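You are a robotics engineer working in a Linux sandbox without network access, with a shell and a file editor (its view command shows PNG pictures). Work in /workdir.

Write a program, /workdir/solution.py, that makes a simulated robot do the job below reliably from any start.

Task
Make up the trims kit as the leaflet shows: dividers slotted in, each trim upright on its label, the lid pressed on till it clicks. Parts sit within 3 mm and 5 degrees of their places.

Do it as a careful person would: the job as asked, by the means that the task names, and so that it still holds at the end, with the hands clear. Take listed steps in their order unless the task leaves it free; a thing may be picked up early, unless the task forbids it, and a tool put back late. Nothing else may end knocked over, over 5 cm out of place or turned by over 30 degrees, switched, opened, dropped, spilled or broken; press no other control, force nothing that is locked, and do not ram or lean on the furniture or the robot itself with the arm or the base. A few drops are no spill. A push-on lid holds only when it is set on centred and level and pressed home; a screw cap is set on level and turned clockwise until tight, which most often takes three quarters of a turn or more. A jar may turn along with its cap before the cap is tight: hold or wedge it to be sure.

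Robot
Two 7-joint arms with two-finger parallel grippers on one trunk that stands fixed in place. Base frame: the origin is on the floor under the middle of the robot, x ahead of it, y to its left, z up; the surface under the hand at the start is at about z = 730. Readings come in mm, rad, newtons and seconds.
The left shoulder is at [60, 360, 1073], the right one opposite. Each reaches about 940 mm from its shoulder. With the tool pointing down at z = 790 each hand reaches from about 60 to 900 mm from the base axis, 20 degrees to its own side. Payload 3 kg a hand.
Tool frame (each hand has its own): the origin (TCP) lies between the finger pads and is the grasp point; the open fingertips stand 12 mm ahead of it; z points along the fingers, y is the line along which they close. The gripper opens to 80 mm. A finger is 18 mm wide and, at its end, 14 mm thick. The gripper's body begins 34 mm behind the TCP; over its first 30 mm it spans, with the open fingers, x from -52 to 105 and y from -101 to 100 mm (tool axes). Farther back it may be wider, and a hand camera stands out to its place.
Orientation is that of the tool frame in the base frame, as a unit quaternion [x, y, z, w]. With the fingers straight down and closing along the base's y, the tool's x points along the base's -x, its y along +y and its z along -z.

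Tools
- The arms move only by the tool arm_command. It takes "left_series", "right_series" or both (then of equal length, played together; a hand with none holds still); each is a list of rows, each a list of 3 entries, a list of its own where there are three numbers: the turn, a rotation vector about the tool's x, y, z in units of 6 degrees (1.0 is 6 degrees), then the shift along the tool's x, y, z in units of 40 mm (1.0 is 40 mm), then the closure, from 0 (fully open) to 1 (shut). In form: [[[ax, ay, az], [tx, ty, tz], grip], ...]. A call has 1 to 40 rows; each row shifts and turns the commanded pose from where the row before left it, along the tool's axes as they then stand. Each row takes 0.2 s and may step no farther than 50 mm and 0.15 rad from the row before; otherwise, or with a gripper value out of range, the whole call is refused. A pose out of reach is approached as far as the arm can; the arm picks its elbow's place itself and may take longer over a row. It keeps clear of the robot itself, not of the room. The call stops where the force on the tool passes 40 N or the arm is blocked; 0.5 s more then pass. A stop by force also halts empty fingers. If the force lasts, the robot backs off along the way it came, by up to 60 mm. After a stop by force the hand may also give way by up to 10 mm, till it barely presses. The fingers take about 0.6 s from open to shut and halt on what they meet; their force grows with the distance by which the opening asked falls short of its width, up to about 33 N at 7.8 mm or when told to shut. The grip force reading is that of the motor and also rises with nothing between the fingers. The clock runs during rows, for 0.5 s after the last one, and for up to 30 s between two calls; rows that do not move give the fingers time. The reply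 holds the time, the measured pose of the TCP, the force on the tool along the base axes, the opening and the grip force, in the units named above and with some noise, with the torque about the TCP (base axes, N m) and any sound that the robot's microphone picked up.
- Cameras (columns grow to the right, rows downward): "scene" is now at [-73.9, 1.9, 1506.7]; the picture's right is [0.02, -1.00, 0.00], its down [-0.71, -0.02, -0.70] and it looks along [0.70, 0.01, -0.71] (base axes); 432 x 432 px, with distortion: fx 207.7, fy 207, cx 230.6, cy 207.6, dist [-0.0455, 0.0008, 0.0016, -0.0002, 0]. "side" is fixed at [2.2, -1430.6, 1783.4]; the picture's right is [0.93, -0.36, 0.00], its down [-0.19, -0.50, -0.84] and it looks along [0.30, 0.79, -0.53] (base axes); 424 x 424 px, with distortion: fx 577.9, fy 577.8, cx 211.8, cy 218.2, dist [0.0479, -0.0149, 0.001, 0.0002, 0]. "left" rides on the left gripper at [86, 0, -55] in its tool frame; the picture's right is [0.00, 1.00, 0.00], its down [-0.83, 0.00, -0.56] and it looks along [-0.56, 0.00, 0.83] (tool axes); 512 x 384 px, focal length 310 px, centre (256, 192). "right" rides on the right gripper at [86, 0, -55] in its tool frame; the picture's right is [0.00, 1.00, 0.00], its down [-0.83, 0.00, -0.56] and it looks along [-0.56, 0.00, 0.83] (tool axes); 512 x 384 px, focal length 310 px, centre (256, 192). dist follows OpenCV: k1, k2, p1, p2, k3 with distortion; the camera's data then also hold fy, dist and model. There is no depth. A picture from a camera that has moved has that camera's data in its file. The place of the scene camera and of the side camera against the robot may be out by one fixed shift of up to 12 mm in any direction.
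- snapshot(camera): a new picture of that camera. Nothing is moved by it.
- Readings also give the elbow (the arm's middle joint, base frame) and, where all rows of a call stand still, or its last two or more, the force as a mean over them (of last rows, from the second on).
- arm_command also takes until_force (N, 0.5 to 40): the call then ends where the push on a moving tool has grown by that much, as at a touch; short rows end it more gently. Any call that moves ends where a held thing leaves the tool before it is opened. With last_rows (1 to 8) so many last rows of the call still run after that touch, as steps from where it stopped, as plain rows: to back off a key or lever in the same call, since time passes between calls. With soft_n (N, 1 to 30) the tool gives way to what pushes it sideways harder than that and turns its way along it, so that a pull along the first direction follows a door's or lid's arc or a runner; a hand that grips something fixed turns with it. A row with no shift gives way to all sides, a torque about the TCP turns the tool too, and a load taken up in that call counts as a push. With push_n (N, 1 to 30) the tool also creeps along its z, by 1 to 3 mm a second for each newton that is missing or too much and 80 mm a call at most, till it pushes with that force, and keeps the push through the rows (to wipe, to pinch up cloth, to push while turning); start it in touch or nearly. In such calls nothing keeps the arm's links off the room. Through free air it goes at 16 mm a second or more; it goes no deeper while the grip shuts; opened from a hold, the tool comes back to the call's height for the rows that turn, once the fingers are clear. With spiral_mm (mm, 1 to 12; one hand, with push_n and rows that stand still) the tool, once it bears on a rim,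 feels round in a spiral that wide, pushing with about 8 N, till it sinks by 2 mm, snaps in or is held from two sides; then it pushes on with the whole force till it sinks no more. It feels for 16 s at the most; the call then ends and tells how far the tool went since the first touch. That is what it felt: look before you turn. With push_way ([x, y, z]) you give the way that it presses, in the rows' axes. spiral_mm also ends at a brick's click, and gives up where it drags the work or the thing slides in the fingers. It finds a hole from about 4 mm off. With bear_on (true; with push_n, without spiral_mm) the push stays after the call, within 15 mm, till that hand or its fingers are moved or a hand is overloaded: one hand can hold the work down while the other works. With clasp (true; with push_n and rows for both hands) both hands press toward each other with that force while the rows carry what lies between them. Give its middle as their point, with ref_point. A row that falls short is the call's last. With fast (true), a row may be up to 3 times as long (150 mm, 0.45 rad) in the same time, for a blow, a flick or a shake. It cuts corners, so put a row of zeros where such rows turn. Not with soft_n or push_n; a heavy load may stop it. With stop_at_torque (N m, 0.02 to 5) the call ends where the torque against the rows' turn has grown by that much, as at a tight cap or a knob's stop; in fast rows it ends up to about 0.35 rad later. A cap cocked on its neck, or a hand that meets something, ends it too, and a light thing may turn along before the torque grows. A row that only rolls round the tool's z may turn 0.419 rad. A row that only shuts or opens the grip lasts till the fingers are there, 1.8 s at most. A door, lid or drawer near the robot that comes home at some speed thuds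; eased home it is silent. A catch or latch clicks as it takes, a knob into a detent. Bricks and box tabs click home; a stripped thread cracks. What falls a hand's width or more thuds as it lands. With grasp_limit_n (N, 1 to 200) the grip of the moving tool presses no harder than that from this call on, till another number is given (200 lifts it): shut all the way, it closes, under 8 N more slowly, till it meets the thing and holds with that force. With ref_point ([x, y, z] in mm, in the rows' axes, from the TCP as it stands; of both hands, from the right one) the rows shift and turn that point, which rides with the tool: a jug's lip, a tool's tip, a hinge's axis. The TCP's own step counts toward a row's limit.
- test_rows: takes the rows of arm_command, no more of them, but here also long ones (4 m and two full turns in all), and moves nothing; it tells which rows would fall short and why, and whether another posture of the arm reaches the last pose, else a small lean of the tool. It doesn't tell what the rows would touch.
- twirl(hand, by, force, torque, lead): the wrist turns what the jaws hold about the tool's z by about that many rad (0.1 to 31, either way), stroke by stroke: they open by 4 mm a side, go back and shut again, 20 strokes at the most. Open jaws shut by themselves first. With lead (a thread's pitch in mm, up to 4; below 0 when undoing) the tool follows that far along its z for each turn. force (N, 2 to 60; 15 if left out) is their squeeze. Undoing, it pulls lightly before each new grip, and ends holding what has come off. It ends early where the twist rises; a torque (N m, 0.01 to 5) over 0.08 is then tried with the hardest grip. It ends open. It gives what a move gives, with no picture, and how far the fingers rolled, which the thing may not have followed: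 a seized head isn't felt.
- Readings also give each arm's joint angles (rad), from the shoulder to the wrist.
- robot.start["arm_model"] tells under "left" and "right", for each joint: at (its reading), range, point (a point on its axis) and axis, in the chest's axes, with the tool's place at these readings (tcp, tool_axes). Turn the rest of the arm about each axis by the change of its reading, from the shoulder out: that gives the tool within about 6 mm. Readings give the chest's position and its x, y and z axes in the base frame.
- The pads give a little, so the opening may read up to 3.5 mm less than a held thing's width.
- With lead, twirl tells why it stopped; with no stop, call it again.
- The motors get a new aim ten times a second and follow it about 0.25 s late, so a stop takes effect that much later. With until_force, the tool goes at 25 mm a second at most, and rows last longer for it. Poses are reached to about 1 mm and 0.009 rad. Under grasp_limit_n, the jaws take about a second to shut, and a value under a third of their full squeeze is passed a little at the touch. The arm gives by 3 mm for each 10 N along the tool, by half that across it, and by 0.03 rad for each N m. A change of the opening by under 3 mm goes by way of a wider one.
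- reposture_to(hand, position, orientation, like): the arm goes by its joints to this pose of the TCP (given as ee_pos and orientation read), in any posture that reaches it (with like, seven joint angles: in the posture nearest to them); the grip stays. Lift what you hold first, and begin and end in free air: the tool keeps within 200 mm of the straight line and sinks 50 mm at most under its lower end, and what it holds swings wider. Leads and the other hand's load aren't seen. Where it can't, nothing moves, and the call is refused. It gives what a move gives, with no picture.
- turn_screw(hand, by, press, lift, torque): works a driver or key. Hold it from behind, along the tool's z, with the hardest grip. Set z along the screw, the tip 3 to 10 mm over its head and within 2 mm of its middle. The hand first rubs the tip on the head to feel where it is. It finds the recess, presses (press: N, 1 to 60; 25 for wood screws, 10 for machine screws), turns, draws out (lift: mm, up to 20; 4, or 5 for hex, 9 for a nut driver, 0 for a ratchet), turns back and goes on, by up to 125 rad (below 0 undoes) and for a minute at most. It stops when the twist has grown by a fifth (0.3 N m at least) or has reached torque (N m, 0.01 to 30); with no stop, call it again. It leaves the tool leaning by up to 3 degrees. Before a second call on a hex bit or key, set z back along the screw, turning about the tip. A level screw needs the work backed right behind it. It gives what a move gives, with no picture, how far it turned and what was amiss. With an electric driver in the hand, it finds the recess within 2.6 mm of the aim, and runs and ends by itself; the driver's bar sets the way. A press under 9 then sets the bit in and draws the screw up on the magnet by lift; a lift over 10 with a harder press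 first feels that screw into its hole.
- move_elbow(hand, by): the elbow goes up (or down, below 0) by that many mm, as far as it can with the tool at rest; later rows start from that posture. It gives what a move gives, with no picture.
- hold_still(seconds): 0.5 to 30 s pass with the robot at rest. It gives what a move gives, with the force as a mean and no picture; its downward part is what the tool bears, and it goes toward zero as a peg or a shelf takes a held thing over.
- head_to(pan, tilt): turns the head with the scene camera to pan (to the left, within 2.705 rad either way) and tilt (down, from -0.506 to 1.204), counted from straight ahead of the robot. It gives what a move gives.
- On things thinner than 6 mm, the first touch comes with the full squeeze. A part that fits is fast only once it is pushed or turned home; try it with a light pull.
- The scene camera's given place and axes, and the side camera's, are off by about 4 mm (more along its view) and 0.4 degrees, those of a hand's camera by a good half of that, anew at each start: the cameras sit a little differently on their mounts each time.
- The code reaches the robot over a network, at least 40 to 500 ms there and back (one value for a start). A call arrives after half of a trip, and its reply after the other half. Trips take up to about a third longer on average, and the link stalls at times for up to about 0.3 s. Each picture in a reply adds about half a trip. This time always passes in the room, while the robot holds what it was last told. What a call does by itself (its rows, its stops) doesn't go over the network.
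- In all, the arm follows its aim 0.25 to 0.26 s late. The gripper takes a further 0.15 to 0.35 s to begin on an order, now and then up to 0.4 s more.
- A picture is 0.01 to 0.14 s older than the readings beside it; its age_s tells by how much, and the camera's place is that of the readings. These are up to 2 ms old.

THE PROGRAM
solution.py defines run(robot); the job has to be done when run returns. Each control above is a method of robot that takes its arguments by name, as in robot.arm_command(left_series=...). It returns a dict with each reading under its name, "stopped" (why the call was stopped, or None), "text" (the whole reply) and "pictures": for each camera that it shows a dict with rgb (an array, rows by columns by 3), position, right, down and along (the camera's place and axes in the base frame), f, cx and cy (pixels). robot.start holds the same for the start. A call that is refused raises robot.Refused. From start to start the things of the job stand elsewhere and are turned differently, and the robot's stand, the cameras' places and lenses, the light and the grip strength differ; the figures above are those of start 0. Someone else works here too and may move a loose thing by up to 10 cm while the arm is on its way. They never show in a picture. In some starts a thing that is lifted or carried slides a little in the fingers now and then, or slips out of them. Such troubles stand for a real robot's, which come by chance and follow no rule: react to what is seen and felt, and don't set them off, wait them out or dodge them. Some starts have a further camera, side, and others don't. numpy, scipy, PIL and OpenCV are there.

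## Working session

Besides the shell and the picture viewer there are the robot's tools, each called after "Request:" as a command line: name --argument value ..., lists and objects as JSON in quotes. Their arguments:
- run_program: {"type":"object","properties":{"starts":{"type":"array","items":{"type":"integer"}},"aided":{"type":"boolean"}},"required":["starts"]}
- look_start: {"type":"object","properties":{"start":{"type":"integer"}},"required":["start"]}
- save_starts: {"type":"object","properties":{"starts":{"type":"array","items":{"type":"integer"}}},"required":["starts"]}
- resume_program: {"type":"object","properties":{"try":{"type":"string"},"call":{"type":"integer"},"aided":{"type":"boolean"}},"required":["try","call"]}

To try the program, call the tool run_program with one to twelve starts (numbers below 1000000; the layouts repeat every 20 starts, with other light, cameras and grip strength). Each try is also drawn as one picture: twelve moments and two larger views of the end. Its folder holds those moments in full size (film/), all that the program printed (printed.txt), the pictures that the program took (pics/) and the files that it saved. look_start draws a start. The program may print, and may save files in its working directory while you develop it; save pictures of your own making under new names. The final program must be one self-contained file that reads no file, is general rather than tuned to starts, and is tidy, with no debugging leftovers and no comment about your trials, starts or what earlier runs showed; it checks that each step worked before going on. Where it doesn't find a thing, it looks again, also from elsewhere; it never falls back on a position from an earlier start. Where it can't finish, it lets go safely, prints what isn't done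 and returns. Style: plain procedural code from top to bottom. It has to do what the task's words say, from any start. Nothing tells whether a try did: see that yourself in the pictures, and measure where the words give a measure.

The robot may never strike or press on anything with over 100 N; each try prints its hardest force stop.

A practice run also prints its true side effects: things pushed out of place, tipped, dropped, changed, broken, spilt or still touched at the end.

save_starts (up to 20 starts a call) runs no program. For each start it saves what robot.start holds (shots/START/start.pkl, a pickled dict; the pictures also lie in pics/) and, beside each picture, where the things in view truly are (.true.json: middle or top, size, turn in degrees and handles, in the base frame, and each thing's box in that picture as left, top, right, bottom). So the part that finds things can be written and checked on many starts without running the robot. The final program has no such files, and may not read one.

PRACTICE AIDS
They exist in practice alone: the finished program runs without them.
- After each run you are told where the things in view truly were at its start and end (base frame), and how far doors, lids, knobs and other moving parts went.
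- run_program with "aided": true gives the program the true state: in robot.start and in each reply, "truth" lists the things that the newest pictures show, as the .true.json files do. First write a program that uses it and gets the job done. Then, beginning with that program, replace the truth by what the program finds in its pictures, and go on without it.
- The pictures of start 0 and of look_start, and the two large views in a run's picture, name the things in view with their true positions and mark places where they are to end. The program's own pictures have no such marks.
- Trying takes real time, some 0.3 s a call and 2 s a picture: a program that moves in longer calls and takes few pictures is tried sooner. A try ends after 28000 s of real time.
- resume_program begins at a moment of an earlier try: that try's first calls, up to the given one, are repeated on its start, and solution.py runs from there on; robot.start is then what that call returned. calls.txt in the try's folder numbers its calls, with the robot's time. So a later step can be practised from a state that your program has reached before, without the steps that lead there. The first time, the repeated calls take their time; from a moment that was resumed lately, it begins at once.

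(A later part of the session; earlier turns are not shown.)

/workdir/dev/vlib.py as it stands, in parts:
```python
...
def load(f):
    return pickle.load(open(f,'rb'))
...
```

```bash
cd /workdir; sed -n 331,570p src/6_job.py; ls runs | tail -15
```

```text
    upright = tilt_of(trim.R) < 1
    placers = hands_for_cell(job, trim)
    lap = max(6.5, CASE_FLOOR + 2 * top - lowest_tip(trim))
    axis = trim.R[:, 2]
    frame = turned(Z, 0 if upright else np.degrees(np.arctan2(axis[1], axis[0]))) @ turned(Y, tilt_of(trim.R))
    options = []
    for spin, size, side in product(turned(Z, np.arange(0, 360, 15.0)), (0, 10, 20, 30, 38, 45, 60, 75, 90, 105, 120, 135), (1, -1)):
        R = frame @ spin @ DOWN @ turned(Y, -side * size)
        if R[2, 2] > -0.6 or abs(R[2, 1]) > (0.4 if tilt_of(trim.R) < 60 else 0.1) or (size, side) == (0, -1):
            continue
        cost = 100 + 100 * (size > 45) + 0.4 * tilt_of(-R) + 0.4 * size + 40 * abs(R[2, 1])
        for gap, cramp in ((2 * radius + 18, 0), (2 * radius + 9, 14)):
            options += [option(trim.p + (top - 11) * (size <= 90) * axis - back * R[:, 2], R, gap, cost + cramp + back ** 2 / 5)
                        for back in range(8 * (size > 90), 17 if upright and size < 40 else 9, 4)]
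            if upright and size == 0:
                options.append(option(trim.p + (top - lap + TIP) * Z, R, gap, cramp, placers, direct=True))
    return options + (endwise_grasps(trim) if abs(tilt_of(trim.R) - 90) < 15 else [])


def room_to_raise(job, places, axis):
    """For each place, whether a hand can lean in from the top end of a trim that lies there along that axis."""
    R = attitude(np.arctan2(axis[1], axis[0])) @ turned(Y, 45)
    places = places - 16 * R[:, 2]
    return (np.any([within_reach(hand, places, R, 10) for hand in HANDS], axis=0)
            & (clearance(standing_about(job), BODY, places, np.tile(R, (len(places), 1, 1))) > 10))


def ways_to_set_down(job, trim, spots):
    """Tool poses that stand the held trim on a spot, or else lay it so that the next grasp can."""
    load = job.load
    slant = 90 if load.plan.endwise else np.degrees(np.arctan2(-load.R[0, 2], -load.R[2, 2]))
    places, options = np.reshape([spot for spot, _ in spots], (-1, 3)), []
    for tilt, extra in ((0, 0), (4, 8), (8, 16), (12, 28), (16, 45), (90, 150), (100, 170), (110, 200), (180, 400)):
        pitch = slant - np.sign(slant) * tilt
        for yaw in range(0, 360, 30) if abs(pitch) < 52 and (tilt <= abs(slant) or tilt % 90 == 0) else ():
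            R = turned(Z, yaw) @ DOWN @ turned(Y, -pitch)
            axis = R @ load.R[:, 2]
            height = TABLE + abs(axis[2]) * trim.half[2] + np.hypot(*axis[:2]) * trim.half[0]
            awkward = 40 * axis[0] + 120 * ~room_to_raise(job, places, axis) if tilt >= 90 else [25 * -R[0, 2]] * len(spots)
            options += [option(np.r_[spot[:2], height] - R @ load.p, R, load.width + 20, cost + extra + more, spot=spot)
                        for (spot, cost), more in zip(spots, awkward)]
    return options


def lower_into_cell(job, trim):
    """Stand the held trim on its label; False, with the trim still held, if it sits too badly in the fingers."""
    load, hand = job.load, job.load.hand
    p, R = hover_over_case(job, lambda: [(cell_of(job, trim, DIVIDER_TOP), R) for R in cell_turns(job)])
    foot = R @ (load.p - trim.half[2] * load.R[:, 2])
    height = max(CASE_FLOOR + 0.7 - foot[2], lowest_tip(trim) + TIP)
    if tilt_of(R @ load.R) > 7 or np.linalg.norm(foot[:2]) > 4 or height + foot[2] > CASE_FLOOR + 11:
        return False
    leeway = 1.0 + 0.7 * (17 - trim.half[0])
    p = np.r_[p[:2] - foot[:2] * min(1.0, leeway / np.linalg.norm(foot[:2])), height]
    steer(job, hand, np.r_[p[:2], max(height, RIM + TIP) + 4], R, until_force=3)
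    steer(job, hand, p, R, until_force=3)
    if tool(job, hand)[0][2] + foot[2] > CASE_FLOOR + 12:
        shift(job, hand, 45 * Z, 8.0)
        raise Mishap(f"the {trim.name} met something on the way into its cell")
    trim.home = True
    let_go(job, max(gap_of(job, hand) + 3.3, 2 * trim.half[0] + 1.2 + leeway))
    return True


def off_label(job, trim, views, clearly=0.4):
    """How far the trim stands from the middle of its label, or None if it isn't seen upright in its cell."""
    middle = cell_of(job, trim, CASE_FLOOR + trim.half[2])
    if match(views, trim.in_cell, middle[None], np.eye(3)[None], 0)[2][0] < 0.3:
        return None
    fit = max((polish(views, trim.in_cell, (middle, np.eye(3)), (loose, loose, 0, 0, 0, 0)) for loose in (1.5, 6, 9)),
              key=lambda one: one.merit)
    return fit.p - middle if fit.edges > clearly and fit.tones > 0.15 else None


def hand_for_cell(job, trim):
    placers = hands_for_cell(job, trim) or [nearest_hand(job.case)]
    return job.busy if job.busy in placers else placers[0]


def look_into_cell(job, trim, wrist=None):
    """Views of the trim's cell: from where the hand is, if it is just above, or with the wrist turned by that much."""
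    hand = hand_for_cell(job, trim)
    if wrist is None and np.linalg.norm(tool(job, hand)[0] - cell_of(job, trim, RIM + 45)) < 30:
        views = [look(job, hand)]
    else:
        views = look_at(job, hand, cell_of(job, trim, DIVIDER_TOP), 170, wrist or 0)
    if recognise(job, job.case, views):
        return views
    find_again(job, hand, job.case)
    return []


def centre_on_label(job, trim):
    """Check the trim from above and, while it is off the middle of its label, slide it with a fingertip."""
    off = np.zeros(3)
    for wrist in (0, 0, 90, -90, 45, -45):
        off = off_label(job, trim, look_into_cell(job, trim, wrist if off is None else None))
        if off is not None and np.linalg.norm(off) < 1.7:
            return True
        if off is not None:
            hand = hand_for_cell(job, trim)
            fingertips_onto(job, hand, cell_of(job, trim, CASE_FLOOR + 2 * trim.half[2]) + off, 2)
            p, R = tool(job, hand)
            play(job, {hand: [(p, R)] * 3 + line(hand, (p, R), (p - off, R), 0.6) + [(p - off, R)] * 2}, push_n=2.5)
            shift(job, hand, (RIM + 45 - p[2]) * Z, 8.0)
    return False


def place_trim(job, trim):
    """One move with the trim: into its cell if it can go straight there, else to a better place."""
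    if trim.lost and off_label(job, trim, look_into_cell(job, trim, 0), 0.52) is not None:
        trim.lost, trim.home = False, True
    if not trim.home:
        if not job.load:
            pick_up(job, trim, trim_grasps)
        if not (job.load.plan.direct and lower_into_cell(job, trim)):
            set_down(job, ways_to_set_down, hands_for_cell(job, trim))
            return False
    centre_on_label(job, trim)
    return True


def check_trims(job, case):
    """Look over the filled case, and closely at any trim that seems to be off its label."""
    hand = nearest_hand(case)
    views = look_at(job, hand, case.p, 230, slant=10)
    if not recognise(job, case, views):
        find_again(job, hand, case)
        return False
    offs = [off_label(job, trim, views) for trim in job.trims]
    for trim, off in zip(job.trims, offs):
        if (off is None or np.linalg.norm(off) > 2) and not centre_on_label(job, trim):
            job.faults.append(f"the {trim.name} does not stand squarely on its label")
    return True


# ---------------------------------------------------------------- the lid

def lid_grasps(job, lid):
    """Across the handle, leaning no more than the reach calls for."""
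    options = []
    for half_turn in (0, 180):
        for pitch in range(-28, 29, 4):
            for roll in range(-18, 19, 3):
                R = lid.R @ turned(Z, half_turn) @ DOWN @ turned(Y, pitch) @ turned(X, roll)
                rise = 11.5 + 9 * abs(np.sin(np.radians(pitch))) + 28 * abs(np.sin(np.radians(roll)))
                options.append(option(lid.p + rise * lid.R[:, 2], R, 32.0, 2 * abs(pitch) + 5 * abs(roll)))
    return options


def press_lid_on(job, lid):
    """Set the lid on the rim and press it till it clicks; while it doesn't, lift it and try a little to one side."""
    if lid.home:
        return True
    if not job.load:
        pick_up(job, lid, lid_grasps)
    hand = job.load.hand
    for x, y in ((0, 0), (4, 0), (-4, 0), (0, 2.5), (0, -2.5), (8, 0), (-8, 0)):
        p, R = hover_over_case(job, lambda: poses_to_set(job, x, y, RIM - 6 + lid.half[2], 0))
        job.clicked = False
        if steer(job, hand, p + 13 * Z, R, until_force=6):
            glide(job, hand, p - 8 * Z, R, 2.0, until_force=6)
        for force in (28, 34):
            if not job.clicked:
                shift(job, hand, -16 * Z, 1.3, until_force=max(1.0, force - job.reply[hand + "_force"][2]))
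        if job.clicked:
            lid.home = True
            let_go(job, 40)
            return True
        shift(job, hand, 15 * Z, 4.0)
    put_back(job)
    raise Mishap("the lid does not click on")


# ---------------------------------------------------------------- the whole job

def new_job(robot):
    job = SimpleNamespace(robot=robot, reply=robot.start, grip=dict.fromkeys(HANDS, 0.0), load=None, busy=None, wood={},
                          mount={}, survey=[], lid_views=[], misses=[], faults=[], clicked=False)
    job.case = new_thing("case", (125, 69, 26), case_shape([]), [(0, 26)], supports=(TABLE,), seeds=2000)
    job.leaflet, job.lid = leaflet_thing(), lid_thing()
    job.dividers = [divider_thing("long divider", 121, SLOTS, (0, 0))] + [divider_thing("short divider", 65, (), (x, 90)) for x in SLOTS]
    job.trims = [trim_thing(name, make, colour, (column, row)) for name, make, colour, column, row in KIT]
    small = sorted(job.trims + [trim_thing(*spare, None) for spare in SPARES], key=lambda trim: -np.hypot(*TONES[trim.colour][2:]))
    job.boards = [board_thing(), board_thing()]
    job.things = [job.case, job.leaflet, job.lid, *job.dividers, *job.boards, *small]
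    return job


def persist(job, step, thing):
    """Repeat a step until it says that it is done; False after too many mishaps, with the hand empty."""
    mishaps = 0
    for _ in range(16):
        try:
            if step(job, thing):
                return True
        except (Mishap, job.robot.Refused) as mishap:
            print(f"{mishap}; trying again")
            mishaps += 1
            if mishaps == 6:
                break
    if job.load:
        put_back(job)
    return False


def see_through(job, step, things):
    """Do one step of the leaflet with all its things; any that fail get another turn once the others are out of the way."""
    left_over = [thing for thing in things if not persist(job, step, thing)]
    return all([persist(job, step, thing) for thing in left_over])


def withdraw(job):
    """Let go of any load and take the hand well clear of the kit."""
    for _ in range(3):
        try:
            if job.load:
                put_back(job)
            if job.busy:
                park(job, job.busy)
        except (Mishap, job.robot.Refused) as mishap:
            print(f"While taking the hand clear: {mishap}")


def run(robot):
    job = new_job(robot)
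    try:
        check_cameras(job)
        take_stock(job)
        if (see_through(job, slot_divider, job.dividers[:1]) and see_through(job, slot_divider, job.dividers[1:])
                and see_through(job, place_trim, job.trims[:4]) and see_through(job, place_trim, job.trims[4:])):
            persist(job, check_trims, job.case)
            persist(job, press_lid_on, job.lid)
    except (Mishap, robot.Refused) as mishap:
        print(f"Stopping: {mishap}")
    withdraw(job)
    job.faults += [f"the {thing.name} is not in place" for thing in job.dividers + job.trims + [job.lid] if not thing.home]
    print("Not done: " + "; ".join(job.faults) if job.faults else "The kit is made up and the lid has clicked on.")
049_start193
049_start194
049_start195
049_start197
049_start199
050_start200
050_start201
050_start202
050_start203
050_start204
050_start205
050_start206
050_start207
050_start208
050_start209
```

```bash
cd /workdir; ls runs/050_start201; cat runs/050_start201/printed.txt; cat runs/050_start201/calls.txt | sed -n 95,175p | cut -c1-220; ls runs/050_start201/pics | wc -l; cat dev/pics.py; cat src/z_dev.py; cat dev/x12.py
```

```text
calls.txt
film
film.png
pics
printed.txt
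solution.py
the case has got out of reach; trying again
there is no free way to slide the case; trying again
the elastic roll is nowhere to be seen; trying again
the elastic roll is nowhere to be seen; trying again
the elastic roll is nowhere to be seen; trying again
the elastic roll is nowhere to be seen; trying again
the elastic roll is nowhere to be seen; trying again
the elastic roll is nowhere to be seen; trying again
the elastic roll is nowhere to be seen; trying again
the elastic roll is nowhere to be seen; trying again
the elastic roll is nowhere to be seen; trying again
the elastic roll is nowhere to be seen; trying again
the elastic roll is nowhere to be seen; trying again
the elastic roll is nowhere to be seen; trying again
Not done: the elastic roll is not in place; the lid is not in place
95 168.5 s arm_command
96 170.2 s arm_command
97 170.3 s test_rows
98 174.1 s arm_command
99 175.1 s arm_command
100 175.2 s snapshot
101 175.4 s test_rows
102 176.2 s arm_command
103 179.0 s arm_command
104 179.8 s arm_command
105 180.7 s arm_command
106 181.4 s arm_command
107 182.6 s arm_command
108 184.6 s arm_command
109 189.8 s arm_command
110 189.9 s snapshot
111 192.7 s arm_command
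112 192.7 s snapshot
113 193.2 s test_rows
114 197.0 s arm_command
115 197.1 s snapshot
116 201.6 s arm_command
117 202.9 s arm_command
118 203.9 s arm_command
119 206.4 s arm_command
120 206.5 s test_rows
121 210.5 s arm_command
122 211.8 s arm_command
123 211.9 s snapshot
124 212.4 s test_rows
125 220.3 s test_rows
126 221.1 s arm_command
127 221.2 s snapshot
128 221.6 s test_rows
129 222.4 s arm_command
130 222.5 s snapshot
131 223.0 s test_rows
132 231.8 s arm_command
133 232.9 s arm_command
134 241.5 s arm_command
135 242.5 s arm_command
136 243.5 s arm_command
137 245.3 s arm_command
138 245.3 s snapshot
139 245.6 s test_rows
140 248.6 s arm_command
141 250.3 s arm_command
142 250.3 s snapshot
143 250.7 s test_rows
144 251.8 s arm_command
145 251.9 s snapshot
146 252.1 s test_rows
147 252.9 s arm_command
148 255.7 s arm_command
149 256.4 s arm_command
150 257.2 s arm_command
151 258.0 s arm_command
152 259.2 s arm_command
153 261.1 s arm_command
154 266.8 s arm_command
155 266.9 s snapshot
156 268.0 s arm_command
157 270.8 s arm_command
158 272.6 s arm_command
159 274.8 s arm_command
160 277.6 s arm_command
161 279.1 s arm_command
162 281.5 s arm_command
163 281.6 s test_rows
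164 285.4 s arm_command
165 286.6 s arm_command
166 286.6 s snapshot
167 286.8 s test_rows
168 287.6 s arm_command
169 290.4 s arm_command
170 291.2 s arm_command
171 291.9 s arm_command
172 292.7 s arm_command
173 293.9 s arm_command
174 295.9 s arm_command
175 300.7 s arm_command
748
import sys,glob,os,re,json,cv2,numpy as np
run,a,b=sys.argv[1],int(sys.argv[2]),int(sys.argv[3])
T={int(l.split()[0]):l.split()[1] for l in open(f'/workdir/runs/{run}/calls.txt') if l[0].isdigit()}
fs=sorted((int(os.path.basename(f).split('_')[0]),f) for f in glob.glob(f'/workdir/runs/{run}/pics/*.png'))
ims=[]
for n,f in fs:
    if a<=n<=b:
        im=cv2.resize(cv2.imread(f),(340,255),interpolation=cv2.INTER_AREA); j=json.load(open(f[:-3]+'json'))
        cv2.putText(im,'%d t%s %s'%(n,T.get(n),np.round(j['position']).astype(int).tolist()),(3,13),0,0.42,(0,255,255),1); ims.append(im)
while len(ims)%4: ims.append(ims[0]*0)
cv2.imwrite('/workdir/v/m1.png',np.vstack([np.hstack(ims[i:i+4]) for i in range(0,len(ims),4)]))


# ================= development hooks
import pickle, time, os
np.set_printoptions(suppress=True, precision=1, linewidth=200)
_LIMIT = 1500; _T0 = time.time()
_D = SimpleNamespace(n=0, job=None, truth={}, depth=0, f=open('log.txt', 'w', buffering=1))
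def _log(*a): print('%5.0f' % (_D.job.reply['t'] if _D.job else 0), ' ' * _D.depth, *a, file=_D.f)
def _true(name, p, R=None):
    key = {'case': 'trims case', 'lid': 'trims case lid', 'board': 'trims kit parts board'}.get(name, name)
    c = [t for t in _D.truth.get('now', []) if (key == t['name'] or (name != 'case' and key in t['name']))]
    if not c or p is None: return ''
    t = min(c, key=lambda t: np.linalg.norm(p - t['centre']))
    if R is not None: return 'TRUE %s tilt %s' % (R.T @ (t['centre'] - p), t['tilt'])
    return 'ERR %s tilt %s yaw %s' % (p - t['centre'], t['tilt'], t['yaw'])
def _wrap(name, after=None, before=None):
    fn = globals()[name]
    def w(*a, **k):
        if before: before(*a, **k)
        _D.depth += bool(before)
        try: r = fn(*a, **k)
        finally: _D.depth -= bool(before)
        if after: after(r, *a, **k)
        return r
    globals()[name] = w
def _yaw(R): return np.degrees(np.arctan2(R[1, 0], R[0, 0]))
def _newjob(job, robot):
    _D.job = job
    class Spy:
        start = robot.start; Refused = robot.Refused
        def __getattr__(self, n):
            def call(**k):
                r = getattr(robot, n)(**k)
                if r.get('t', 0) > _LIMIT: raise RuntimeError('dev time limit')
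                if n == 'snapshot': _D.truth['now'] = r.get('truth') or []; _D.truth.setdefault('all', []).extend(_D.truth['now'])
                if n == 'reposture_to': _log('REPOSTURE', k['hand'], r[k['hand'] + '_joint angles'], r['stopped'])
                if n == 'test_rows' and 'fall short' in r['text']: _log('TEST', r['text'][:200])
                if n == 'arm_command':
                    x = [l for l in r['text'].split('\n') if not l.startswith(('left_', 'right_', 'chest', 'head', 't:')) and 'joints allow' not in l and 'stops so far' not in l and 'by as much as was asked' not in l]
                    if x: _log('REPLY', x)
                    if r['stopped']: h = 'left' if 'left_series' in k else 'right'; _log('stop', h, r[h + '_ee_pos'], r[h + '_force'], 'gap', r[h + '_finger_gap'])
                return r
            return call
    job.robot = Spy()
_wrap('new_job', _newjob)
def _photo(v, job, hand):
    _D.n += 1; v.n = _D.n
    L = job.load
    pickle.dump(dict(jpg=cv2.imencode('.png', v.rgb)[1], hand=hand, focal=v.focal, tool=v.tool, gap=v.gap, truth=_D.truth['now'], mount=job.mount, wood=dict(job.wood),
        load=L and (L.hand, L.thing.name, L.p, L.R), things=[(t.name, t.p, t.R, t.home) for t in job.things]), open('v%03d.pkl' % _D.n, 'wb'))
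_wrap('photograph', _photo)
_F = {}
def _conv(r, job, views, thing, fit, *a): _F.setdefault(id(thing), []).append((-fit.quality, 'e%.2f t%.2f s%.2f%s' % (fit.edges, fit.tones, fit.share, '' if r else ' x')))
_wrap('convincing', _conv)
def _rec(r, job, thing, views):
    if len(views) > 1: _D.truth['now'] = _D.truth['all'][:400]
    _log('see', thing.name, [v.n for v in views][:2], r, thing.p, '' if thing.p is None else 'tilt %.0f yaw %.1f' % (tilt_of(thing.R), _yaw(thing.R)), [x[1] for x in sorted(_F.pop(id(thing), []))[:2]], _true(thing.name, thing.p))
_wrap('recognise', _rec)
_wrap('calibrate', lambda r, job, *a: _log('mount', r, {h: np.round(m, 2).tolist() for h, m in job.mount.items()}, job.case.p))
_wrap('best_plan', lambda r, job, o, *a, **k: _log('plan', len(o), r and (r.hand, r.p, 'lean %.0f gap %.0f cost %.0f' % (tilt_of(-r.R), r.gap, r.cost), 'direct' * r.direct, 'endwise' * r.endwise, 'onward' * r.to_hand_over)))
def _pitch(R): return np.degrees(np.arctan2(-R[0, 2], -R[2, 2]))
_wrap('grasp', lambda r, job, t, g: _log('held', t.name, 'ENDWISE' * g.endwise, gap_of(job, g.hand), job.load.p, 'pitch %.1f' % _pitch(job.load.R)))
_P = []
_wrap('polish', lambda r, *a, **k: (_P.append(r), _P.__delitem__(slice(0, -3))))
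def _feel0(job, v): _D.was = job.load.p, job.load.R
def _feel(r, job, v):
    L = job.load; p, R = v.tool; tr = _true(L.thing.name, p + R @ _D.was[0], R)
    if not L.thing.shape.turned: return _log('inhand', v.n, tr)
    f = max(_P, key=lambda one: one.merit + 0.08 * (one is _P[0]))
    _log('inhand', v.n, _D.was[0], 'pitch %.1f' % _pitch(_D.was[1]), 'SEEN', R.T @ (f.p - p) - _D.was[0], '%.1f m%.2f' % (_pitch(R.T @ f.R) - _pitch(_D.was[1]), f.merit), 'TAKEN' * (L.p is not _D.was[0]), 'gap', v.gap, tr)
_wrap('feel_load', _feel, _feel0)
_wrap('travel', lambda r, job, hand, p, R: (elbow_swing(job, hand) > 1.0 or np.linalg.norm(tool(job, hand)[0] - p) > 4) and _log('JOINTS', hand, job.reply[hand + '_joint angles'], 'short', tool(job, hand)[0] - p))
_wrap('let_go', None, lambda job, gap: _log('let go', tool(job, job.load.hand)[0], 'gap %.1f -> %.1f' % (gap_of(job, job.load.hand), gap), job.reply[job.load.hand + '_force']))
_wrap('off_label', lambda r, job, t, views, *a: _log('off', t.name, [v.n for v in views], r, _true(t.name, cell_of(job, t, CASE_FLOOR + t.half[2]) + (0 if r is None else r))))
_wrap('fingertips_onto', lambda r, job, hand, top, *f: _log('fingertips', top, '%.1f' % r))
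for _n in ('retrieve', 'hand_over', 'slot_divider', 'place_trim', 'press_lid_on', 'find_again', 'set_down', 'put_back', 'check_trims', 'slide_case', 'feel_for_seat', 'drag_clear'):
    _wrap(_n, None, (lambda n: lambda job, *a: _log(n.upper(), *[getattr(x, 'name', '') for x in a], 'cpu %.0f wall %.0f' % (time.process_time(), time.time() - _T0)))(_n))
_wrap('search_dropped', lambda f, views, d, *a: _log('dropped', [v.n for v in views][:3], a[1], f and (f.p, 'e%.2f t%.2f s%.2f tilt %.0f' % (f.edges, f.tones, f.share, tilt_of(f.R)), _true(d.name, f.p))))
_wrap('dropped_in', lambda f, job, views, d, *a: _log('dropped_in', f and (f.p, 'e%.2f t%.2f s%.2f tilt %.0f' % (f.edges, f.tones, f.share, tilt_of(f.R)), _true(d.name, f.p))))
_print = print
def print(*a, **k):
    if 'file' not in k: _log('PRINT', *a)
    _print(*a, **k)
def _result(r, job):
    T = job.robot.snapshot(camera='scene').get('truth') or []
    c = [t for t in T if t['name'] == 'trims case']
    if not c or job.case.R is None: return _log('RESULT no truth')
    cp = np.array(c[0]['centre']); out = []
    yaw = _yaw(job.case.R); yaw += np.clip((c[0]['yaw'] - yaw + 90) % 180 - 90 - np.clip((c[0]['yaw'] - yaw + 90) % 180 - 90, -0.5, 0.5), -90, 90)
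    Rc = turned(Z, yaw)
    want = [(d.name, (d.slot[0], 0, 0)) for d in job.dividers] + [(t.name, (CELL_X[t.cell[0]], CELL_Y * t.cell[1], t.half[2] - 20)) for t in job.trims] + [('case lid', (0, 0, 33))]
    for name, w in want:
        e = min(((np.linalg.norm((t['centre'] - cp) @ Rc - w), t['tilt']) for t in T if name in t['name']), default=(99, 99))
        out.append((round(float(e[0]), 1), e[1], name))
    _log('RESULT', 'OK' if all(e < 3 and t < 5 for e, t, _ in out) else 'BAD', sorted(out)[::-1][:3], 'tilt', max(o[1] for o in out))
_wrap('withdraw', _result)
def run(robot):
    job = _rebuild(robot, '047_start176', 53)
    d = job.load.thing; d.lost = True
    _state(job, 'left', 'short divider')
    _log('DONE', persist(job, slot_divider, d))
    withdraw(job)
```

```bash
cd /workdir; ls runs/050_start201/pics | tr '\n' ' '; echo; cat runs/050_start201/pics/132_*.json; echo; cat runs/050_start201/pics/134_*.json; ls runs/050_start201/film
```

```text
000_left.json 000_left.png 000_right.json 000_right.png 000_scene.json 000_scene.png 000_side.json 000_side.png 002_left.json 002_left.png 003_right.json 003_right.png 006_left.json 006_left.png 007_right.json 007_right.png 009_left.json 009_left.png 010_right.json 010_right.png 013_left.json 013_left.png 014_right.json 014_right.png 016_left.json 016_left.png 017_right.json 017_right.png 020_left.json 020_left.png 021_right.json 021_right.png 026_left.json 026_left.png 030_left.json 030_left.png 033_left.json 033_left.png 038_right.json 038_right.png 042_right.json 042_right.png 045_right.json 045_right.png 051_right.json 051_right.png 063_right.json 063_right.png 077_right.json 077_right.png 089_right.json 089_right.png 099_right.json 099_right.png 1001_left.json 1001_left.png 1004_left.json 1004_left.png 1007_left.json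 1007_left.png 1010_left.json 1010_left.png 1013_left.json 1013_left.png 1016_left.json 1016_left.png 1019_left.json 1019_left.png 1020_right.json 1020_right.png 1022_left.json 1022_left.png 1023_right.json 1023_right.png 1025_left.json 1025_left.png 1026_right.json 1026_right.png 1028_left.json 1028_left.png 1029_right.json 1029_right.png 1031_left.json 1031_left.png 1032_right.json 1032_right.png 1034_left.json 1034_left.png 1035_right.json 1035_right.png 1039_left.json 1039_left.png 1042_left.json 1042_left.png 1046_left.json 1046_left.png 1049_left.json 1049_left.png 1052_left.json 1052_left.png 1055_left.json 1055_left.png 1058_left.json 1058_left.png 1059_right.json 1059_right.png 1061_left.json 1061_left.png 1062_right.json 1062_right.png 1064_left.json 1064_left.png 1065_right.json 1065_right.png 1067_left.json 1067_left.png 1068_right.json 1068_right.png 1070_left.json 1070_left.png 1071_right.json 1071_right.png 1073_left.json 1073_left.png 1074_right.json 1074_right.png 1078_right.json 1078_right.png 1081_right.json 1081_right.png 1084_right.json 1084_right.png 1087_left.json 1087_left.png 1088_right.json 1088_right.png 1090_left.json 1090_left.png 1091_right.json 1091_right.png 1093_left.json 1093_left.png 1094_right.json 1094_right.png 1096_left.json 1096_left.png 1097_right.json 1097_right.png 1100_left.json 1100_left.png 1101_right.json 1101_right.png 1103_left.json 1103_left.png 1104_right.json 1104_right.png 1108_left.json 1108_left.png 1112_right.json 1112_right.png 1115_right.json 1115_right.png 1118_right.json 1118_right.png 1121_left.json 1121_left.png 1122_right.json 1122_right.png 1124_left.json 1124_left.png 1125_right.json 1125_right.png 1127_left.json 1127_left.png 1128_right.json 1128_right.png 1130_left.json 1130_left.png 1131_right.json 1131_right.png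 1133_left.json 1133_left.png 1134_right.json 1134_right.png 1136_left.json 1136_left.png 1137_right.json 1137_right.png 1141_right.json 1141_right.png 1144_right.json 1144_right.png 1147_right.json 1147_right.png 120_right.json 120_right.png 132_right.json 132_right.png 134_right.json 134_right.png 137_right.json 137_right.png 146_right.json 146_right.png 151_right.json 151_right.png 154_right.json 154_right.png 164_right.json 164_right.png 168_right.json 168_right.png 171_right.json 171_right.png 182_right.json 182_right.png 194_right.json 194_right.png 205_right.json 205_right.png 217_right.json 217_right.png 228_right.json 228_right.png 231_right.json 231_right.png 240_right.json 240_right.png 250_right.json 250_right.png 259_right.json 259_right.png 263_right.json 263_right.png 274_right.json 274_right.png 283_right.json 283_right.png 289_left.json 289_left.png 296_left.json 296_left.png 299_left.json 299_left.png 308_left.json 308_left.png 316_left.json 316_left.png 320_left.json 320_left.png 328_left.json 328_left.png 332_left.json 332_left.png 342_left.json 342_left.png 354_left.json 354_left.png 358_left.json 358_left.png 368_left.json 368_left.png 380_left.json 380_left.png 384_left.json 384_left.png 393_left.json 393_left.png 401_left.json 401_left.png 405_left.json 405_left.png 408_left.json 408_left.png 411_left.json 411_left.png 415_left.json 415_left.png 418_left.json 418_left.png 428_left.json 428_left.png 440_left.json 440_left.png 444_left.json 444_left.png 452_left.json 452_left.png 463_left.json 463_left.png 468_left.json 468_left.png 471_left.json 471_left.png 474_left.json 474_left.png 477_left.json 477_left.png 481_left.json 481_left.png 482_right.json 482_right.png 484_left.json 484_left.png 485_right.json 485_right.png 487_left.json 487_left.png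 488_right.json 488_right.png 491_left.json 491_left.png 492_right.json 492_right.png 494_left.json 494_left.png 495_right.json 495_right.png 497_left.json 497_left.png 498_right.json 498_right.png 502_left.json 502_left.png 505_left.json 505_left.png 508_left.json 508_left.png 511_left.json 511_left.png 514_left.json 514_left.png 518_left.json 518_left.png 521_left.json 521_left.png 524_left.json 524_left.png 527_left.json 527_left.png 530_left.json 530_left.png 533_left.json 533_left.png 536_left.json 536_left.png 539_left.json 539_left.png 543_left.json 543_left.png 551_left.json 551_left.png 554_left.json 554_left.png 562_left.json 562_left.png 565_left.json 565_left.png 568_left.json 568_left.png 571_left.json 571_left.png 575_left.json 575_left.png 578_left.json 578_left.png 581_left.json 581_left.png 582_right.json 582_right.png 584_left.json 584_left.png 585_right.json 585_right.png 587_left.json 587_left.png 588_right.json 588_right.png 590_left.json 590_left.png 591_right.json 591_right.png 593_left.json 593_left.png 594_right.json 594_right.png 596_left.json 596_left.png 597_right.json 597_right.png 605_right.json 605_right.png 609_left.json 609_left.png 612_left.json 612_left.png 615_left.json 615_left.png 618_left.json 618_left.png 619_right.json 619_right.png 621_left.json 621_left.png 622_right.json 622_right.png 624_left.json 624_left.png 625_right.json 625_right.png 627_left.json 627_left.png 628_right.json 628_right.png 630_left.json 630_left.png 631_right.json 631_right.png 633_left.json 633_left.png 634_right.json 634_right.png 639_left.json 639_left.png 642_left.json 642_left.png 645_left.json 645_left.png 648_left.json 648_left.png 651_left.json 651_left.png 654_left.json 654_left.png 657_left.json 657_left.png 661_left.json 661_left.png 662_right.json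 662_right.png 664_left.json 664_left.png 665_right.json 665_right.png 667_left.json 667_left.png 668_right.json 668_right.png 670_left.json 670_left.png 671_right.json 671_right.png 673_left.json 673_left.png 674_right.json 674_right.png 676_left.json 676_left.png 677_right.json 677_right.png 681_right.json 681_right.png 684_right.json 684_right.png 687_right.json 687_right.png 690_right.json 690_right.png 694_left.json 694_left.png 698_left.json 698_left.png 701_left.json 701_left.png 704_left.json 704_left.png 705_right.json 705_right.png 707_left.json 707_left.png 708_right.json 708_right.png 710_left.json 710_left.png 711_right.json 711_right.png 713_left.json 713_left.png 714_right.json 714_right.png 716_left.json 716_left.png 717_right.json 717_right.png 719_left.json 719_left.png 720_right.json 720_right.png 724_right.json 724_right.png 727_right.json 727_right.png 730_right.json 730_right.png 734_right.json 734_right.png 739_left.json 739_left.png 742_left.json 742_left.png 745_left.json 745_left.png 748_left.json 748_left.png 751_left.json 751_left.png 754_left.json 754_left.png 758_left.json 758_left.png 759_right.json 759_right.png 761_left.json 761_left.png 762_right.json 762_right.png 764_left.json 764_left.png 765_right.json 765_right.png 767_left.json 767_left.png 768_right.json 768_right.png 770_left.json 770_left.png 771_right.json 771_right.png 774_left.json 774_left.png 775_right.json 775_right.png 779_left.json 779_left.png 782_left.json 782_left.png 785_left.json 785_left.png 788_left.json 788_left.png 791_left.json 791_left.png 792_right.json 792_right.png 794_left.json 794_left.png 795_right.json 795_right.png 797_left.json 797_left.png 798_right.json 798_right.png 800_left.json 800_left.png 801_right.json 801_right.png 803_left.json 803_left.png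 804_right.json 804_right.png 806_left.json 806_left.png 807_right.json 807_right.png 811_left.json 811_left.png 815_left.json 815_left.png 818_left.json 818_left.png 821_left.json 821_left.png 825_left.json 825_left.png 826_right.json 826_right.png 828_left.json 828_left.png 829_right.json 829_right.png 831_left.json 831_left.png 832_right.json 832_right.png 834_left.json 834_left.png 835_right.json 835_right.png 837_left.json 837_left.png 838_right.json 838_right.png 840_left.json 840_left.png 841_right.json 841_right.png 845_left.json 845_left.png 848_left.json 848_left.png 851_left.json 851_left.png 854_left.json 854_left.png 858_left.json 858_left.png 861_left.json 861_left.png 864_left.json 864_left.png 867_left.json 867_left.png 870_left.json 870_left.png 873_left.json 873_left.png 876_left.json 876_left.png 877_right.json 877_right.png 879_left.json 879_left.png 880_right.json 880_right.png 882_left.json 882_left.png 883_right.json 883_right.png 885_left.json 885_left.png 886_right.json 886_right.png 888_left.json 888_left.png 889_right.json 889_right.png 891_left.json 891_left.png 892_right.json 892_right.png 896_right.json 896_right.png 899_right.json 899_right.png 902_right.json 902_right.png 906_right.json 906_right.png 911_left.json 911_left.png 914_left.json 914_left.png 917_left.json 917_left.png 920_left.json 920_left.png 921_right.json 921_right.png 923_left.json 923_left.png 924_right.json 924_right.png 926_left.json 926_left.png 927_right.json 927_right.png 929_left.json 929_left.png 930_right.json 930_right.png 932_left.json 932_left.png 933_right.json 933_right.png 935_left.json 935_left.png 936_right.json 936_right.png 940_left.json 940_left.png 943_left.json 943_left.png 946_left.json 946_left.png 947_right.json 947_right.png 949_left.json 949_left.png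 950_right.json 950_right.png 953_left.json 953_left.png 954_right.json 954_right.png 956_left.json 956_left.png 957_right.json 957_right.png 959_left.json 959_left.png 960_right.json 960_right.png 962_left.json 962_left.png 963_right.json 963_right.png 967_left.json 967_left.png 970_left.json 970_left.png 973_left.json 973_left.png 977_left.json 977_left.png 978_right.json 978_right.png 980_left.json 980_left.png 981_right.json 981_right.png 983_left.json 983_left.png 984_right.json 984_right.png 986_left.json 986_left.png 987_right.json 987_right.png 989_left.json 989_left.png 990_right.json 990_right.png 992_left.json 992_left.png 993_right.json 993_right.png 998_left.json 998_left.png 
{"position": [778.5, -46.0, 886.0], "right": [-0.008, -0.9999, 0.0074], "down": [-0.8288, 0.0108, 0.5595], "along": [-0.5594, -0.0016, -0.8288], "f": 309.7, "cx": 256.0, "cy": 192.0, "age_s": 0.022}
{"position": [783.4, 67.5, 882.0], "right": [-0.1229, -0.9924, 0.0033], "down": [-0.8177, 0.1031, 0.5663], "along": [-0.5623, 0.0669, -0.8242], "f": 309.7, "cx": 256.0, "cy": 192.0, "age_s": 0.045}00_0s.png
01_80s.png
02_117s.png
03_190s.png
04_275s.png
05_428s.png
06_586s.png
07_852s.png
08_996s.png
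09_1231s.png
10_1444s.png
11_1776s.png
```

```bash
cd /workdir; python3 - <<'E'
import cv2,numpy as np,json
ims=[]
for n in ('089','099','120','132','134','137'):
    im=cv2.imread(f'runs/050_start201/pics/{n}_right.png'); j=json.load(open(f'runs/050_start201/pics/{n}_right.json'))
    cv2.putText(im,n+' '+str(j['position']),(3,13),0,0.45,(0,255,255),1); ims.append(im)
cv2.imwrite('v/m1.png',np.vstack([np.hstack(ims[:3]),np.hstack(ims[3:])]))
E
cat src/2_vision.py; grep -n "divider_thing" -A22 src/3_models.py | head -70; grep -n "def lid_thing" -A25 src/3_models.py; cat build.sh; ls dev
```

```text
# ---------------------------------------------------------------- matching models to pictures

# Tones in log units: brightness against the picture, how far that may stray, red over green, blue over yellow.
TONES = {
    "wood": (0.0, 0.8, 0.14, -0.31), "board": (0.1, 0.8, 0.17, -0.43), "cream": (0.5, 0.5, 0.05, -0.2),
    "white": (0.5, 0.55, 0.015, -0.05), "grey": (0.1, 0.7, 0.005, -0.01), "case": (-0.1, 0.8, -0.05, 0.1),
    "black": (-0.75, 0.5, 0.005, -0.01), "green": (-0.2, 0.7, -0.75, -0.15), "blue": (-0.2, 0.7, -0.17, 0.78),
    "red": (-0.2, 0.7, 1.1, -0.42), "pink": (0.2, 0.7, 0.58, -0.05), "purple": (-0.1, 0.7, 0.33, 0.46),
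    "orange": (0.0, 0.7, 0.64, -0.86), "yellow": (0.1, 0.8, 0.18, -1.14),
}
# An upright face is darker than a level one and takes colour from the table.
SIDE_SHADE = np.float32([-0.58, 0.045, -0.1])
# To save memory, a picture's maps are kept as whole numbers, so many to 1.0, and poses are matched in batches.
UNIT = np.float32(4096)
BATCH = 300


def edge(start, end, faces=(Z, Z), pitch=6.0):
    """Marks along a straight edge: place, direction and the normals of the two faces that meet there."""
    start, end = np.array(start, float), np.array(end, float)
    length = np.linalg.norm(end - start)
    count = max(2, round(length / pitch))
    return [(start + (i + 0.5) / count * (end - start), (end - start) / length, *faces) for i in range(count)]


def outline(x0, x1, y0, y1, z, top=Z, pitch=6.0):
    """The four edges of a level rectangle, seen from the side of `top` or from outside."""
    return (edge((x0, y0, z), (x1, y0, z), (top, -Y), pitch) + edge((x0, y1, z), (x1, y1, z), (top, Y), pitch)
            + edge((x0, y0, z), (x0, y1, z), (top, -X), pitch) + edge((x1, y0, z), (x1, y1, z), (top, X), pitch))


def spokes(count, start=0.0, end=360.0):
    angles = np.radians(start + (np.arange(count) + 0.5) / count * (end - start))
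    return np.c_[np.cos(angles), np.sin(angles), 0 * angles]


def ring(radius, z, top, count=24, side=True):
    return [(radius * d + z * Z, np.cross(Z, d), top, d if side else top) for d in spokes(count)]


def cylinder(radius, half_height):
    return np.concatenate([radius * spokes(20) + end * half_height * Z for end in (1, -1)])


def model(edges, spots, turned=False, shiny=False, most=(200, 48)):
    """Edge marks, and spots of (place, normal, tone); a turned part always shows the camera its +x side.

    A shiny part has a tone of its own only where it faces up; elsewhere it mirrors the table.
    The model comes with a sketch of itself that has fewer marks, for quick rough matching, and that with a rougher one."""
    place, way, face_a, face_b = (np.array(column, np.float32) for column in zip(*edges))
    tones = np.array([TONES[spot[2]] for spot in spots], np.float32)
    spot_place, spot_face = (np.array([spot[i] for spot in spots], np.float32) for i in (0, 1))
    points, faces = np.r_[place, spot_place, place + way], (np.r_[face_a, spot_face], np.r_[face_b, spot_face])
    # How soon a mark counts as its face turns to the camera; a round end seen edge on is just a line.
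    keenness = [np.r_[20 - 17 * turned * np.abs(face[:, 2]), np.full(len(spots), 2.5)].astype(np.float32) for face in (face_a, face_b)]
    planes = [keen[:, None] * np.c_[face, -(face * points[:len(face)]).sum(axis=1)] for keen, face in zip(keenness, faces)]
    sketch = most and model(thinned(edges, most[0]), thinned(spots, most[0] // 3), turned, shiny, most[1:])
    return SimpleNamespace(count=len(place), points=points, tones=tones, turned=turned, shiny=shiny, faces=faces, planes=planes,
                           sketch=sketch)


def thinned(marks, count):
    return [marks[i] for i in np.argsort(np.arange(len(marks)) * 0.618034 % 1)[:count]]


def tones_of(rgb):
    r, g, b = cv2.split(np.log(cv2.GaussianBlur(rgb.astype(np.float32), (0, 0), 0.8) + 6))
    return np.dstack([(r + g + b) / 3, r - g, b - (r + g) / 2])


def edge_field(rgb):
    """At each pixel, how clearly an edge runs there, as a vector at twice the angle of the edge's normal."""
    smooth = cv2.GaussianBlur(rgb.astype(np.float32), (0, 0), 0.7)
    smooth /= cv2.GaussianBlur(smooth.mean(axis=2), (0, 0), 7)[..., None] + 25
    gx, gy = (cv2.Scharr(smooth, cv2.CV_32F, *order) / 32 for order in ((1, 0), (0, 1)))
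    mix = np.array([[0.58, 0.58, 0.58], [1.4, -1.4, 0.0], [-0.8, -0.8, 1.6]], np.float32)
    gx, gy = cv2.transform(gx, mix), cv2.transform(gy, mix)
    energy = cv2.GaussianBlur((gx * gx + gy * gy).sum(axis=2), (0, 0), 2.2) + 0.022 ** 2
    return np.dstack([(gx * gx - gy * gy).sum(axis=2), (2 * gx * gy).sum(axis=2)]) / (2 * energy[..., None])


def pixels(view, points):
    local = (points - view.eye) @ view.axes.T
    return view.centre + view.focal * local[..., :2] / np.maximum(local[..., 2:], 1.0)


def packed(*layers):
    return (UNIT * np.dstack(layers)).astype(np.int16)


def sample(layers, u, v):
    return cv2.remap(layers, u.copy(), v.copy(), cv2.INTER_LINEAR) / UNIT


def develop(view, wood):
    """A copy of the view with the picture's tones, with the wood's as the yardstick, and its edges."""
    tones = tones_of(view.rgb)
    tones -= np.float32([np.percentile(tones[..., 0], 60), *(wood - TONES["wood"][2:])])
    maps = dict(tones=packed(tones, np.ones_like(tones[..., 0])), field=packed(edge_field(view.rgb)))
    return SimpleNamespace(**{**vars(view), **maps})


def hide(view, blockers):
    """A copy of the view, ready for matching, in which convex things, given by their corners, count as unseen."""
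    clear = view.tones[..., 3] / UNIT
    for corners in blockers:
        cv2.fillConvexPoly(clear, cv2.convexHull(pixels(view, corners).clip(-9999, 9999).astype(np.int32)), 0)
    field = view.field / UNIT * clear[..., None]
    edges = [packed(cv2.GaussianBlur(field, (0, 0), blur) * (1 + blur ** 2) ** 0.5, clear) for blur in (0.4, 1.3, 2.8, 5.5)]
    return SimpleNamespace(**{**vars(view), "tones": np.dstack([view.tones[..., :3], packed(clear)]), "edges": edges})


def likeness(seen, tones):
    """From 0 to 1; a tone may vary more in how full it is than in its hue."""
    light, stray, a, b = np.moveaxis(np.asarray(tones, np.float32), -1, 0)
    full = np.hypot(a, b)
    paler = ((seen[..., 1] * a + seen[..., 2] * b) / full - full) / (0.09 + 0.25 * full)
    hue = (seen[..., 2] * a - seen[..., 1] * b) / (full * (0.06 + 0.12 * full))
    dimness = 1 + 1.5 * np.maximum(0, -light - 0.3)
    return 1 / (1 + 0.5 * (((seen[..., 0] - light) / stray) ** 2 + (paler ** 2 + hue ** 2) / dimness ** 2)) ** 2


def agreement(seen, du, dv):
    """How well samples of the edge field agree with edges that run that way in the picture."""
    return (seen[..., 0] * (dv * dv - du * du) - seen[..., 1] * (2 * du * dv)) / (du * du + dv * dv + 1e-9)


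def match(views, shape, places, turns, blur):
    """For each of many poses: how well the model's edges and its tones agree with the views, and how much is seen."""
    if len(places) > BATCH:
        return np.hstack([match(views, shape, places[i:i + BATCH], turns[i:i + BATCH], blur) for i in range(0, len(places), BATCH)])
    sums = np.zeros((4, len(places)))
    n, marks = shape.count, len(shape.faces[0])
    for view in views:
        frames = turns
        eye = np.einsum("kij,ki->kj", frames, view.eye - places)
        if shape.turned:
            frames = frames @ rotation(np.outer(np.arctan2(eye[:, 1], eye[:, 0]), Z))
            eye = np.c_[np.hypot(eye[:, 0], eye[:, 1]), 0 * eye[:, 2], eye[:, 2]]
        eye = (np.c_[eye, np.ones(len(eye))] / np.linalg.norm(eye, axis=1)[:, None]).astype(np.float32)
        facing = np.maximum(*(eye @ plane.T for plane in shape.planes)).clip(0, 1)
        local = ((view.axes @ frames).astype(np.float32).reshape(-1, 3) @ shape.points.T).reshape(len(places), 3, -1)
        local += ((places - view.eye) @ view.axes.T).astype(np.float32)[..., None]
        scale = np.float32(view.focal) / np.maximum(local[:, 2], 1)
        u, v = (local[:, i] * scale + np.float32(view.centre[i]) for i in (0, 1))
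        seen = sample(view.edges[blur], u[:, :n], v[:, :n])
        sums[0] += (agreement(seen, u[:, marks:] - u[:, :n], v[:, marks:] - v[:, :n]) * facing[:, :n]).sum(axis=1)
        sums[1] += (seen[..., 2] * facing[:, :n]).sum(axis=1)
        seen = sample(view.tones, u[:, n:marks], v[:, n:marks])
        upright = 1 - (frames[:, 2] @ shape.faces[0][n:].T).clip(0, 1).astype(np.float32)
        weight = seen[..., 3] * facing[:, n:] * (1 - 2 * shape.shiny * upright).clip(0)
        sums[2] += (likeness(seen[..., :3] - upright[..., None] * SIDE_SHADE, shape.tones) * weight).sum(axis=1)
        sums[3] += weight.sum(axis=1)
    return sums[0] / (sums[1] + 0.06 * n), sums[2] / (sums[3] + 0.1 * (marks - n)), sums[1] / n


def merit(edges, tones):
    return edges + 0.6 * tones


def polish(views, shape, pose, spread, frame=np.eye(3), blurs=(2, 2, 2, 1, 1, 1, 1, 0, 0, 0, 0, 0, 0, 0), crowd=160):
    """The best pose near `pose`, by an evolving random search; `spread` is in mm and degrees along and about `frame`."""
    free = np.flatnonzero(spread)
    basis = np.diag(np.r_[spread[:3], np.radians(spread[3:])])[free] @ np.kron(np.eye(2), frame.T)
    mean, shape_of_search = np.zeros(len(free)), np.eye(len(free))
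    rank = np.log(crowd // 8 + 0.5) - np.log(np.arange(1, crowd // 8 + 1))
    rank /= rank.sum()
    in_sight = match(views, shape, pose[0][None], pose[1][None], 0)[2][0]
    for blur in blurs:
        steps = CHANCE.multivariate_normal(0 * mean, shape_of_search, crowd)
        moves = (mean + steps) @ basis
        edges, tones, share = match(views, shape.sketch if blur else shape, pose[0] + moves[:, :3], rotation(moves[:, 3:]) @ pose[1], blur)
        worth = merit(edges, tones) * np.minimum(1, share / (0.9 * in_sight + 1e-6)) - 0.002 * ((mean + steps) ** 2).sum(axis=1)
        best = steps[np.argsort(-worth)[:len(rank)]]
        mean = mean + rank @ best
        shape_of_search = 0.25 * shape_of_search + 0.75 * (best.T * rank) @ best
    move = mean @ basis
    p, R = pose[0] + move[:3], rotation(move[3:]) @ pose[1]
    edges, tones, share = (float(value[0]) for value in match(views, shape, p[None], R[None], blurs[-1]))
    return SimpleNamespace(p=p, R=R, edges=edges, tones=tones, share=share, merit=merit(edges, tones), quality=edges * tones)
96:def divider_thing(name, half_length, notches, slot):
97-    """`notches` are those in its top edge; a divider with none has one from below."""
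98-    sides = divider_sides(half_length, notches or (0,), 1 if notches else -1)
99-    edges = [mark for y in (1.45, -1.45) for mark in edge((4 - half_length, y, 20), (half_length - 4, y, 20))]
100-    for side in (1, -1):
101-        edges += edge((4 - half_length, side * 1.5, -19.6), (half_length - 4, side * 1.5, -19.6), (side * Y, side * Y), 12)
102-        for x, z, face, pitch in ((half_length - 3.2, 20, Z, 0.3), (half_length, 17, side * X, 0.5), (half_length, -17, side * X, 0.5)):
103-            edges += edge((side * x, -1.1, z), (side * x, 1.1, z), (face, face), pitch)
104-        edges += [mark for y in (1, -1) for mark in
105-                  edge((side * half_length, y * 1.5, -14), (side * half_length, y * 1.5, 16), (y * Y, y * Y), 4)]
106-        edges += [mark for x in notches for mark in edge((x + side * 4.1, -1.1, 20), (x + side * 4.1, 1.1, 20), pitch=0.4)]
107-        # Marks set crosswise count against a fit whose top edges run on past its end.
108-        edges += [(np.array([side * (half_length + x), y, 20]), Y, Z, Z) for x in range(5, 35, 5) for y in (1.45, -1.45)]
109-    spots = [(mark[0], Z, "cream") for mark in edge((3 - half_length, 0, 20), (half_length - 3, 0, 20), pitch=8)]
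110-    return new_thing(name, (half_length, 1.5, 20), model(edges, spots), [(0, 20)], supports=(BOARD,), seeds=12000,
111-                     slot=slot, sides=sides, width=3, opaque=[block(-half_length - 2, min(half_length, 60), -3, 3, -21, 21)])
112-
113-
114-def lid_thing():
115-    edges = outline(-127.5, 127.5, -71.5, 71.5, -7.2, pitch=8) + outline(-127.5, 127.5, -71.5, 71.5, -14, -Z, 8)
116-    edges += [(p, way, -out, -out) for p, way, _, out in outline(-125.5, 125.5, -69.5, 69.5, -14, pitch=8)]
117-    edges += outline(-29.4, 29.4, -7.55, 7.55, 13, pitch=2.5) + outline(-30, 30, -8, 8, -1, -Z, 3)
118-    edges += [mark for x in (1, -1) for y in (1, -1) for mark in edge((x * 29.5, y * 7.6, 0), (x * 29.5, y * 7.6, 12), (x * X, y * Y), 4)]
114:def lid_thing():
115-    edges = outline(-127.5, 127.5, -71.5, 71.5, -7.2, pitch=8) + outline(-127.5, 127.5, -71.5, 71.5, -14, -Z, 8)
116-    edges += [(p, way, -out, -out) for p, way, _, out in outline(-125.5, 125.5, -69.5, 69.5, -14, pitch=8)]
117-    edges += outline(-29.4, 29.4, -7.55, 7.55, 13, pitch=2.5) + outline(-30, 30, -8, 8, -1, -Z, 3)
118-    edges += [mark for x in (1, -1) for y in (1, -1) for mark in edge((x * 29.5, y * 7.6, 0), (x * 29.5, y * 7.6, 12), (x * X, y * Y), 4)]
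119-    spots = [((x, y, 14), Z, "case") for x in np.linspace(-26, 26, 7) for y in (-4, 4)]
120-    return new_thing("lid", (127.5, 71.5, 14), model(edges, spots), [(0, 14)], supports=(TABLE, BOARD, RIM), width=16,
121-                     opaque=[block(-32, 32, -9, 9, -3, 15)])
122-
123-
124-def board_thing():
125-    spots = [((x, y, 4), Z, "board") for x in (-130, -45, 45, 130) for y in (-120, -40, 40, 120)]
126-    shape = model(outline(-145, 145, -135, 135, 4, pitch=8), spots)
127-    return new_thing("board", (145, 135, 4), shape, [(0, 4)], supports=(TABLE,), yaw_range=6.0, seeds=10000)
128-
129-
130-def leaflet_thing():
131-    corners = [(-40, -210, 150), (-40, -210, -150), (-40, 210, -150), (-40, 210, 150)]
132-    edges = [mark for a, b in zip(corners, corners[1:]) for mark in edge(a, b, (-X, -X), 8)]
133-    spots = [((-40, y, z), -X, "white") for y in np.linspace(-200, 200, 12) for z in (-142, -120, -60, 0)]
134-    return new_thing("leaflet", (40, 210, 150), model(edges, spots), [(28, 114)], supports=(TABLE,), yaw_range=6.0)
135-
136-
137-def distance_to(thing, points):
138-    """How far the points lie outside the thing, in mm; below zero inside it."""
139-    local = np.abs((points - thing.p) @ thing.R)
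#!/bin/sh
cd /workdir
if [ "$1" = final ]; then cat src/[1-9]_*.py > solution.py
elif [ -n "$1" ]; then cat src/[1-9]_*.py src/z_dev.py dev/harness.py "$1" > solution.py
else cat src/[1-9]_*.py src/z_dev.py > solution.py; fi
python3 -m py_compile solution.py && wc -l solution.py
a_motion.py
alias.py
b_vision.py
c_models.py
close.py
crops.py
d.py
d1.py
d10.py
d11.py
d12.py
d13.py
d14.py
d15.py
d16.py
d17.py
d18.py
d19.py
d2.py
d3.py
d4.py
d5.py
d6.py
d7.py
d8.py
d9.py
digest.py
dl.sh
e.py
emptycell.py
fallen.py
fallen2.py
feat.py
feat2.py
flips.py
harness.py
lidfit.py
lying.py
margins.py
mem.py
mounts.pkl
offs.py
order.py
ortho.py
pics.py
rack.py
regress.py
scan.py
slips.py
slips2.py
stats.py
stock.py
sub.py
tl.sh
track.py
unused.py
vlib.py
x1.py
x10.py
x11.py
x12.py
x13.py
x2.py
x3.py
x4.py
x5.py
x6.py
x7.py
x8.py
x9.py
xlib.py
```

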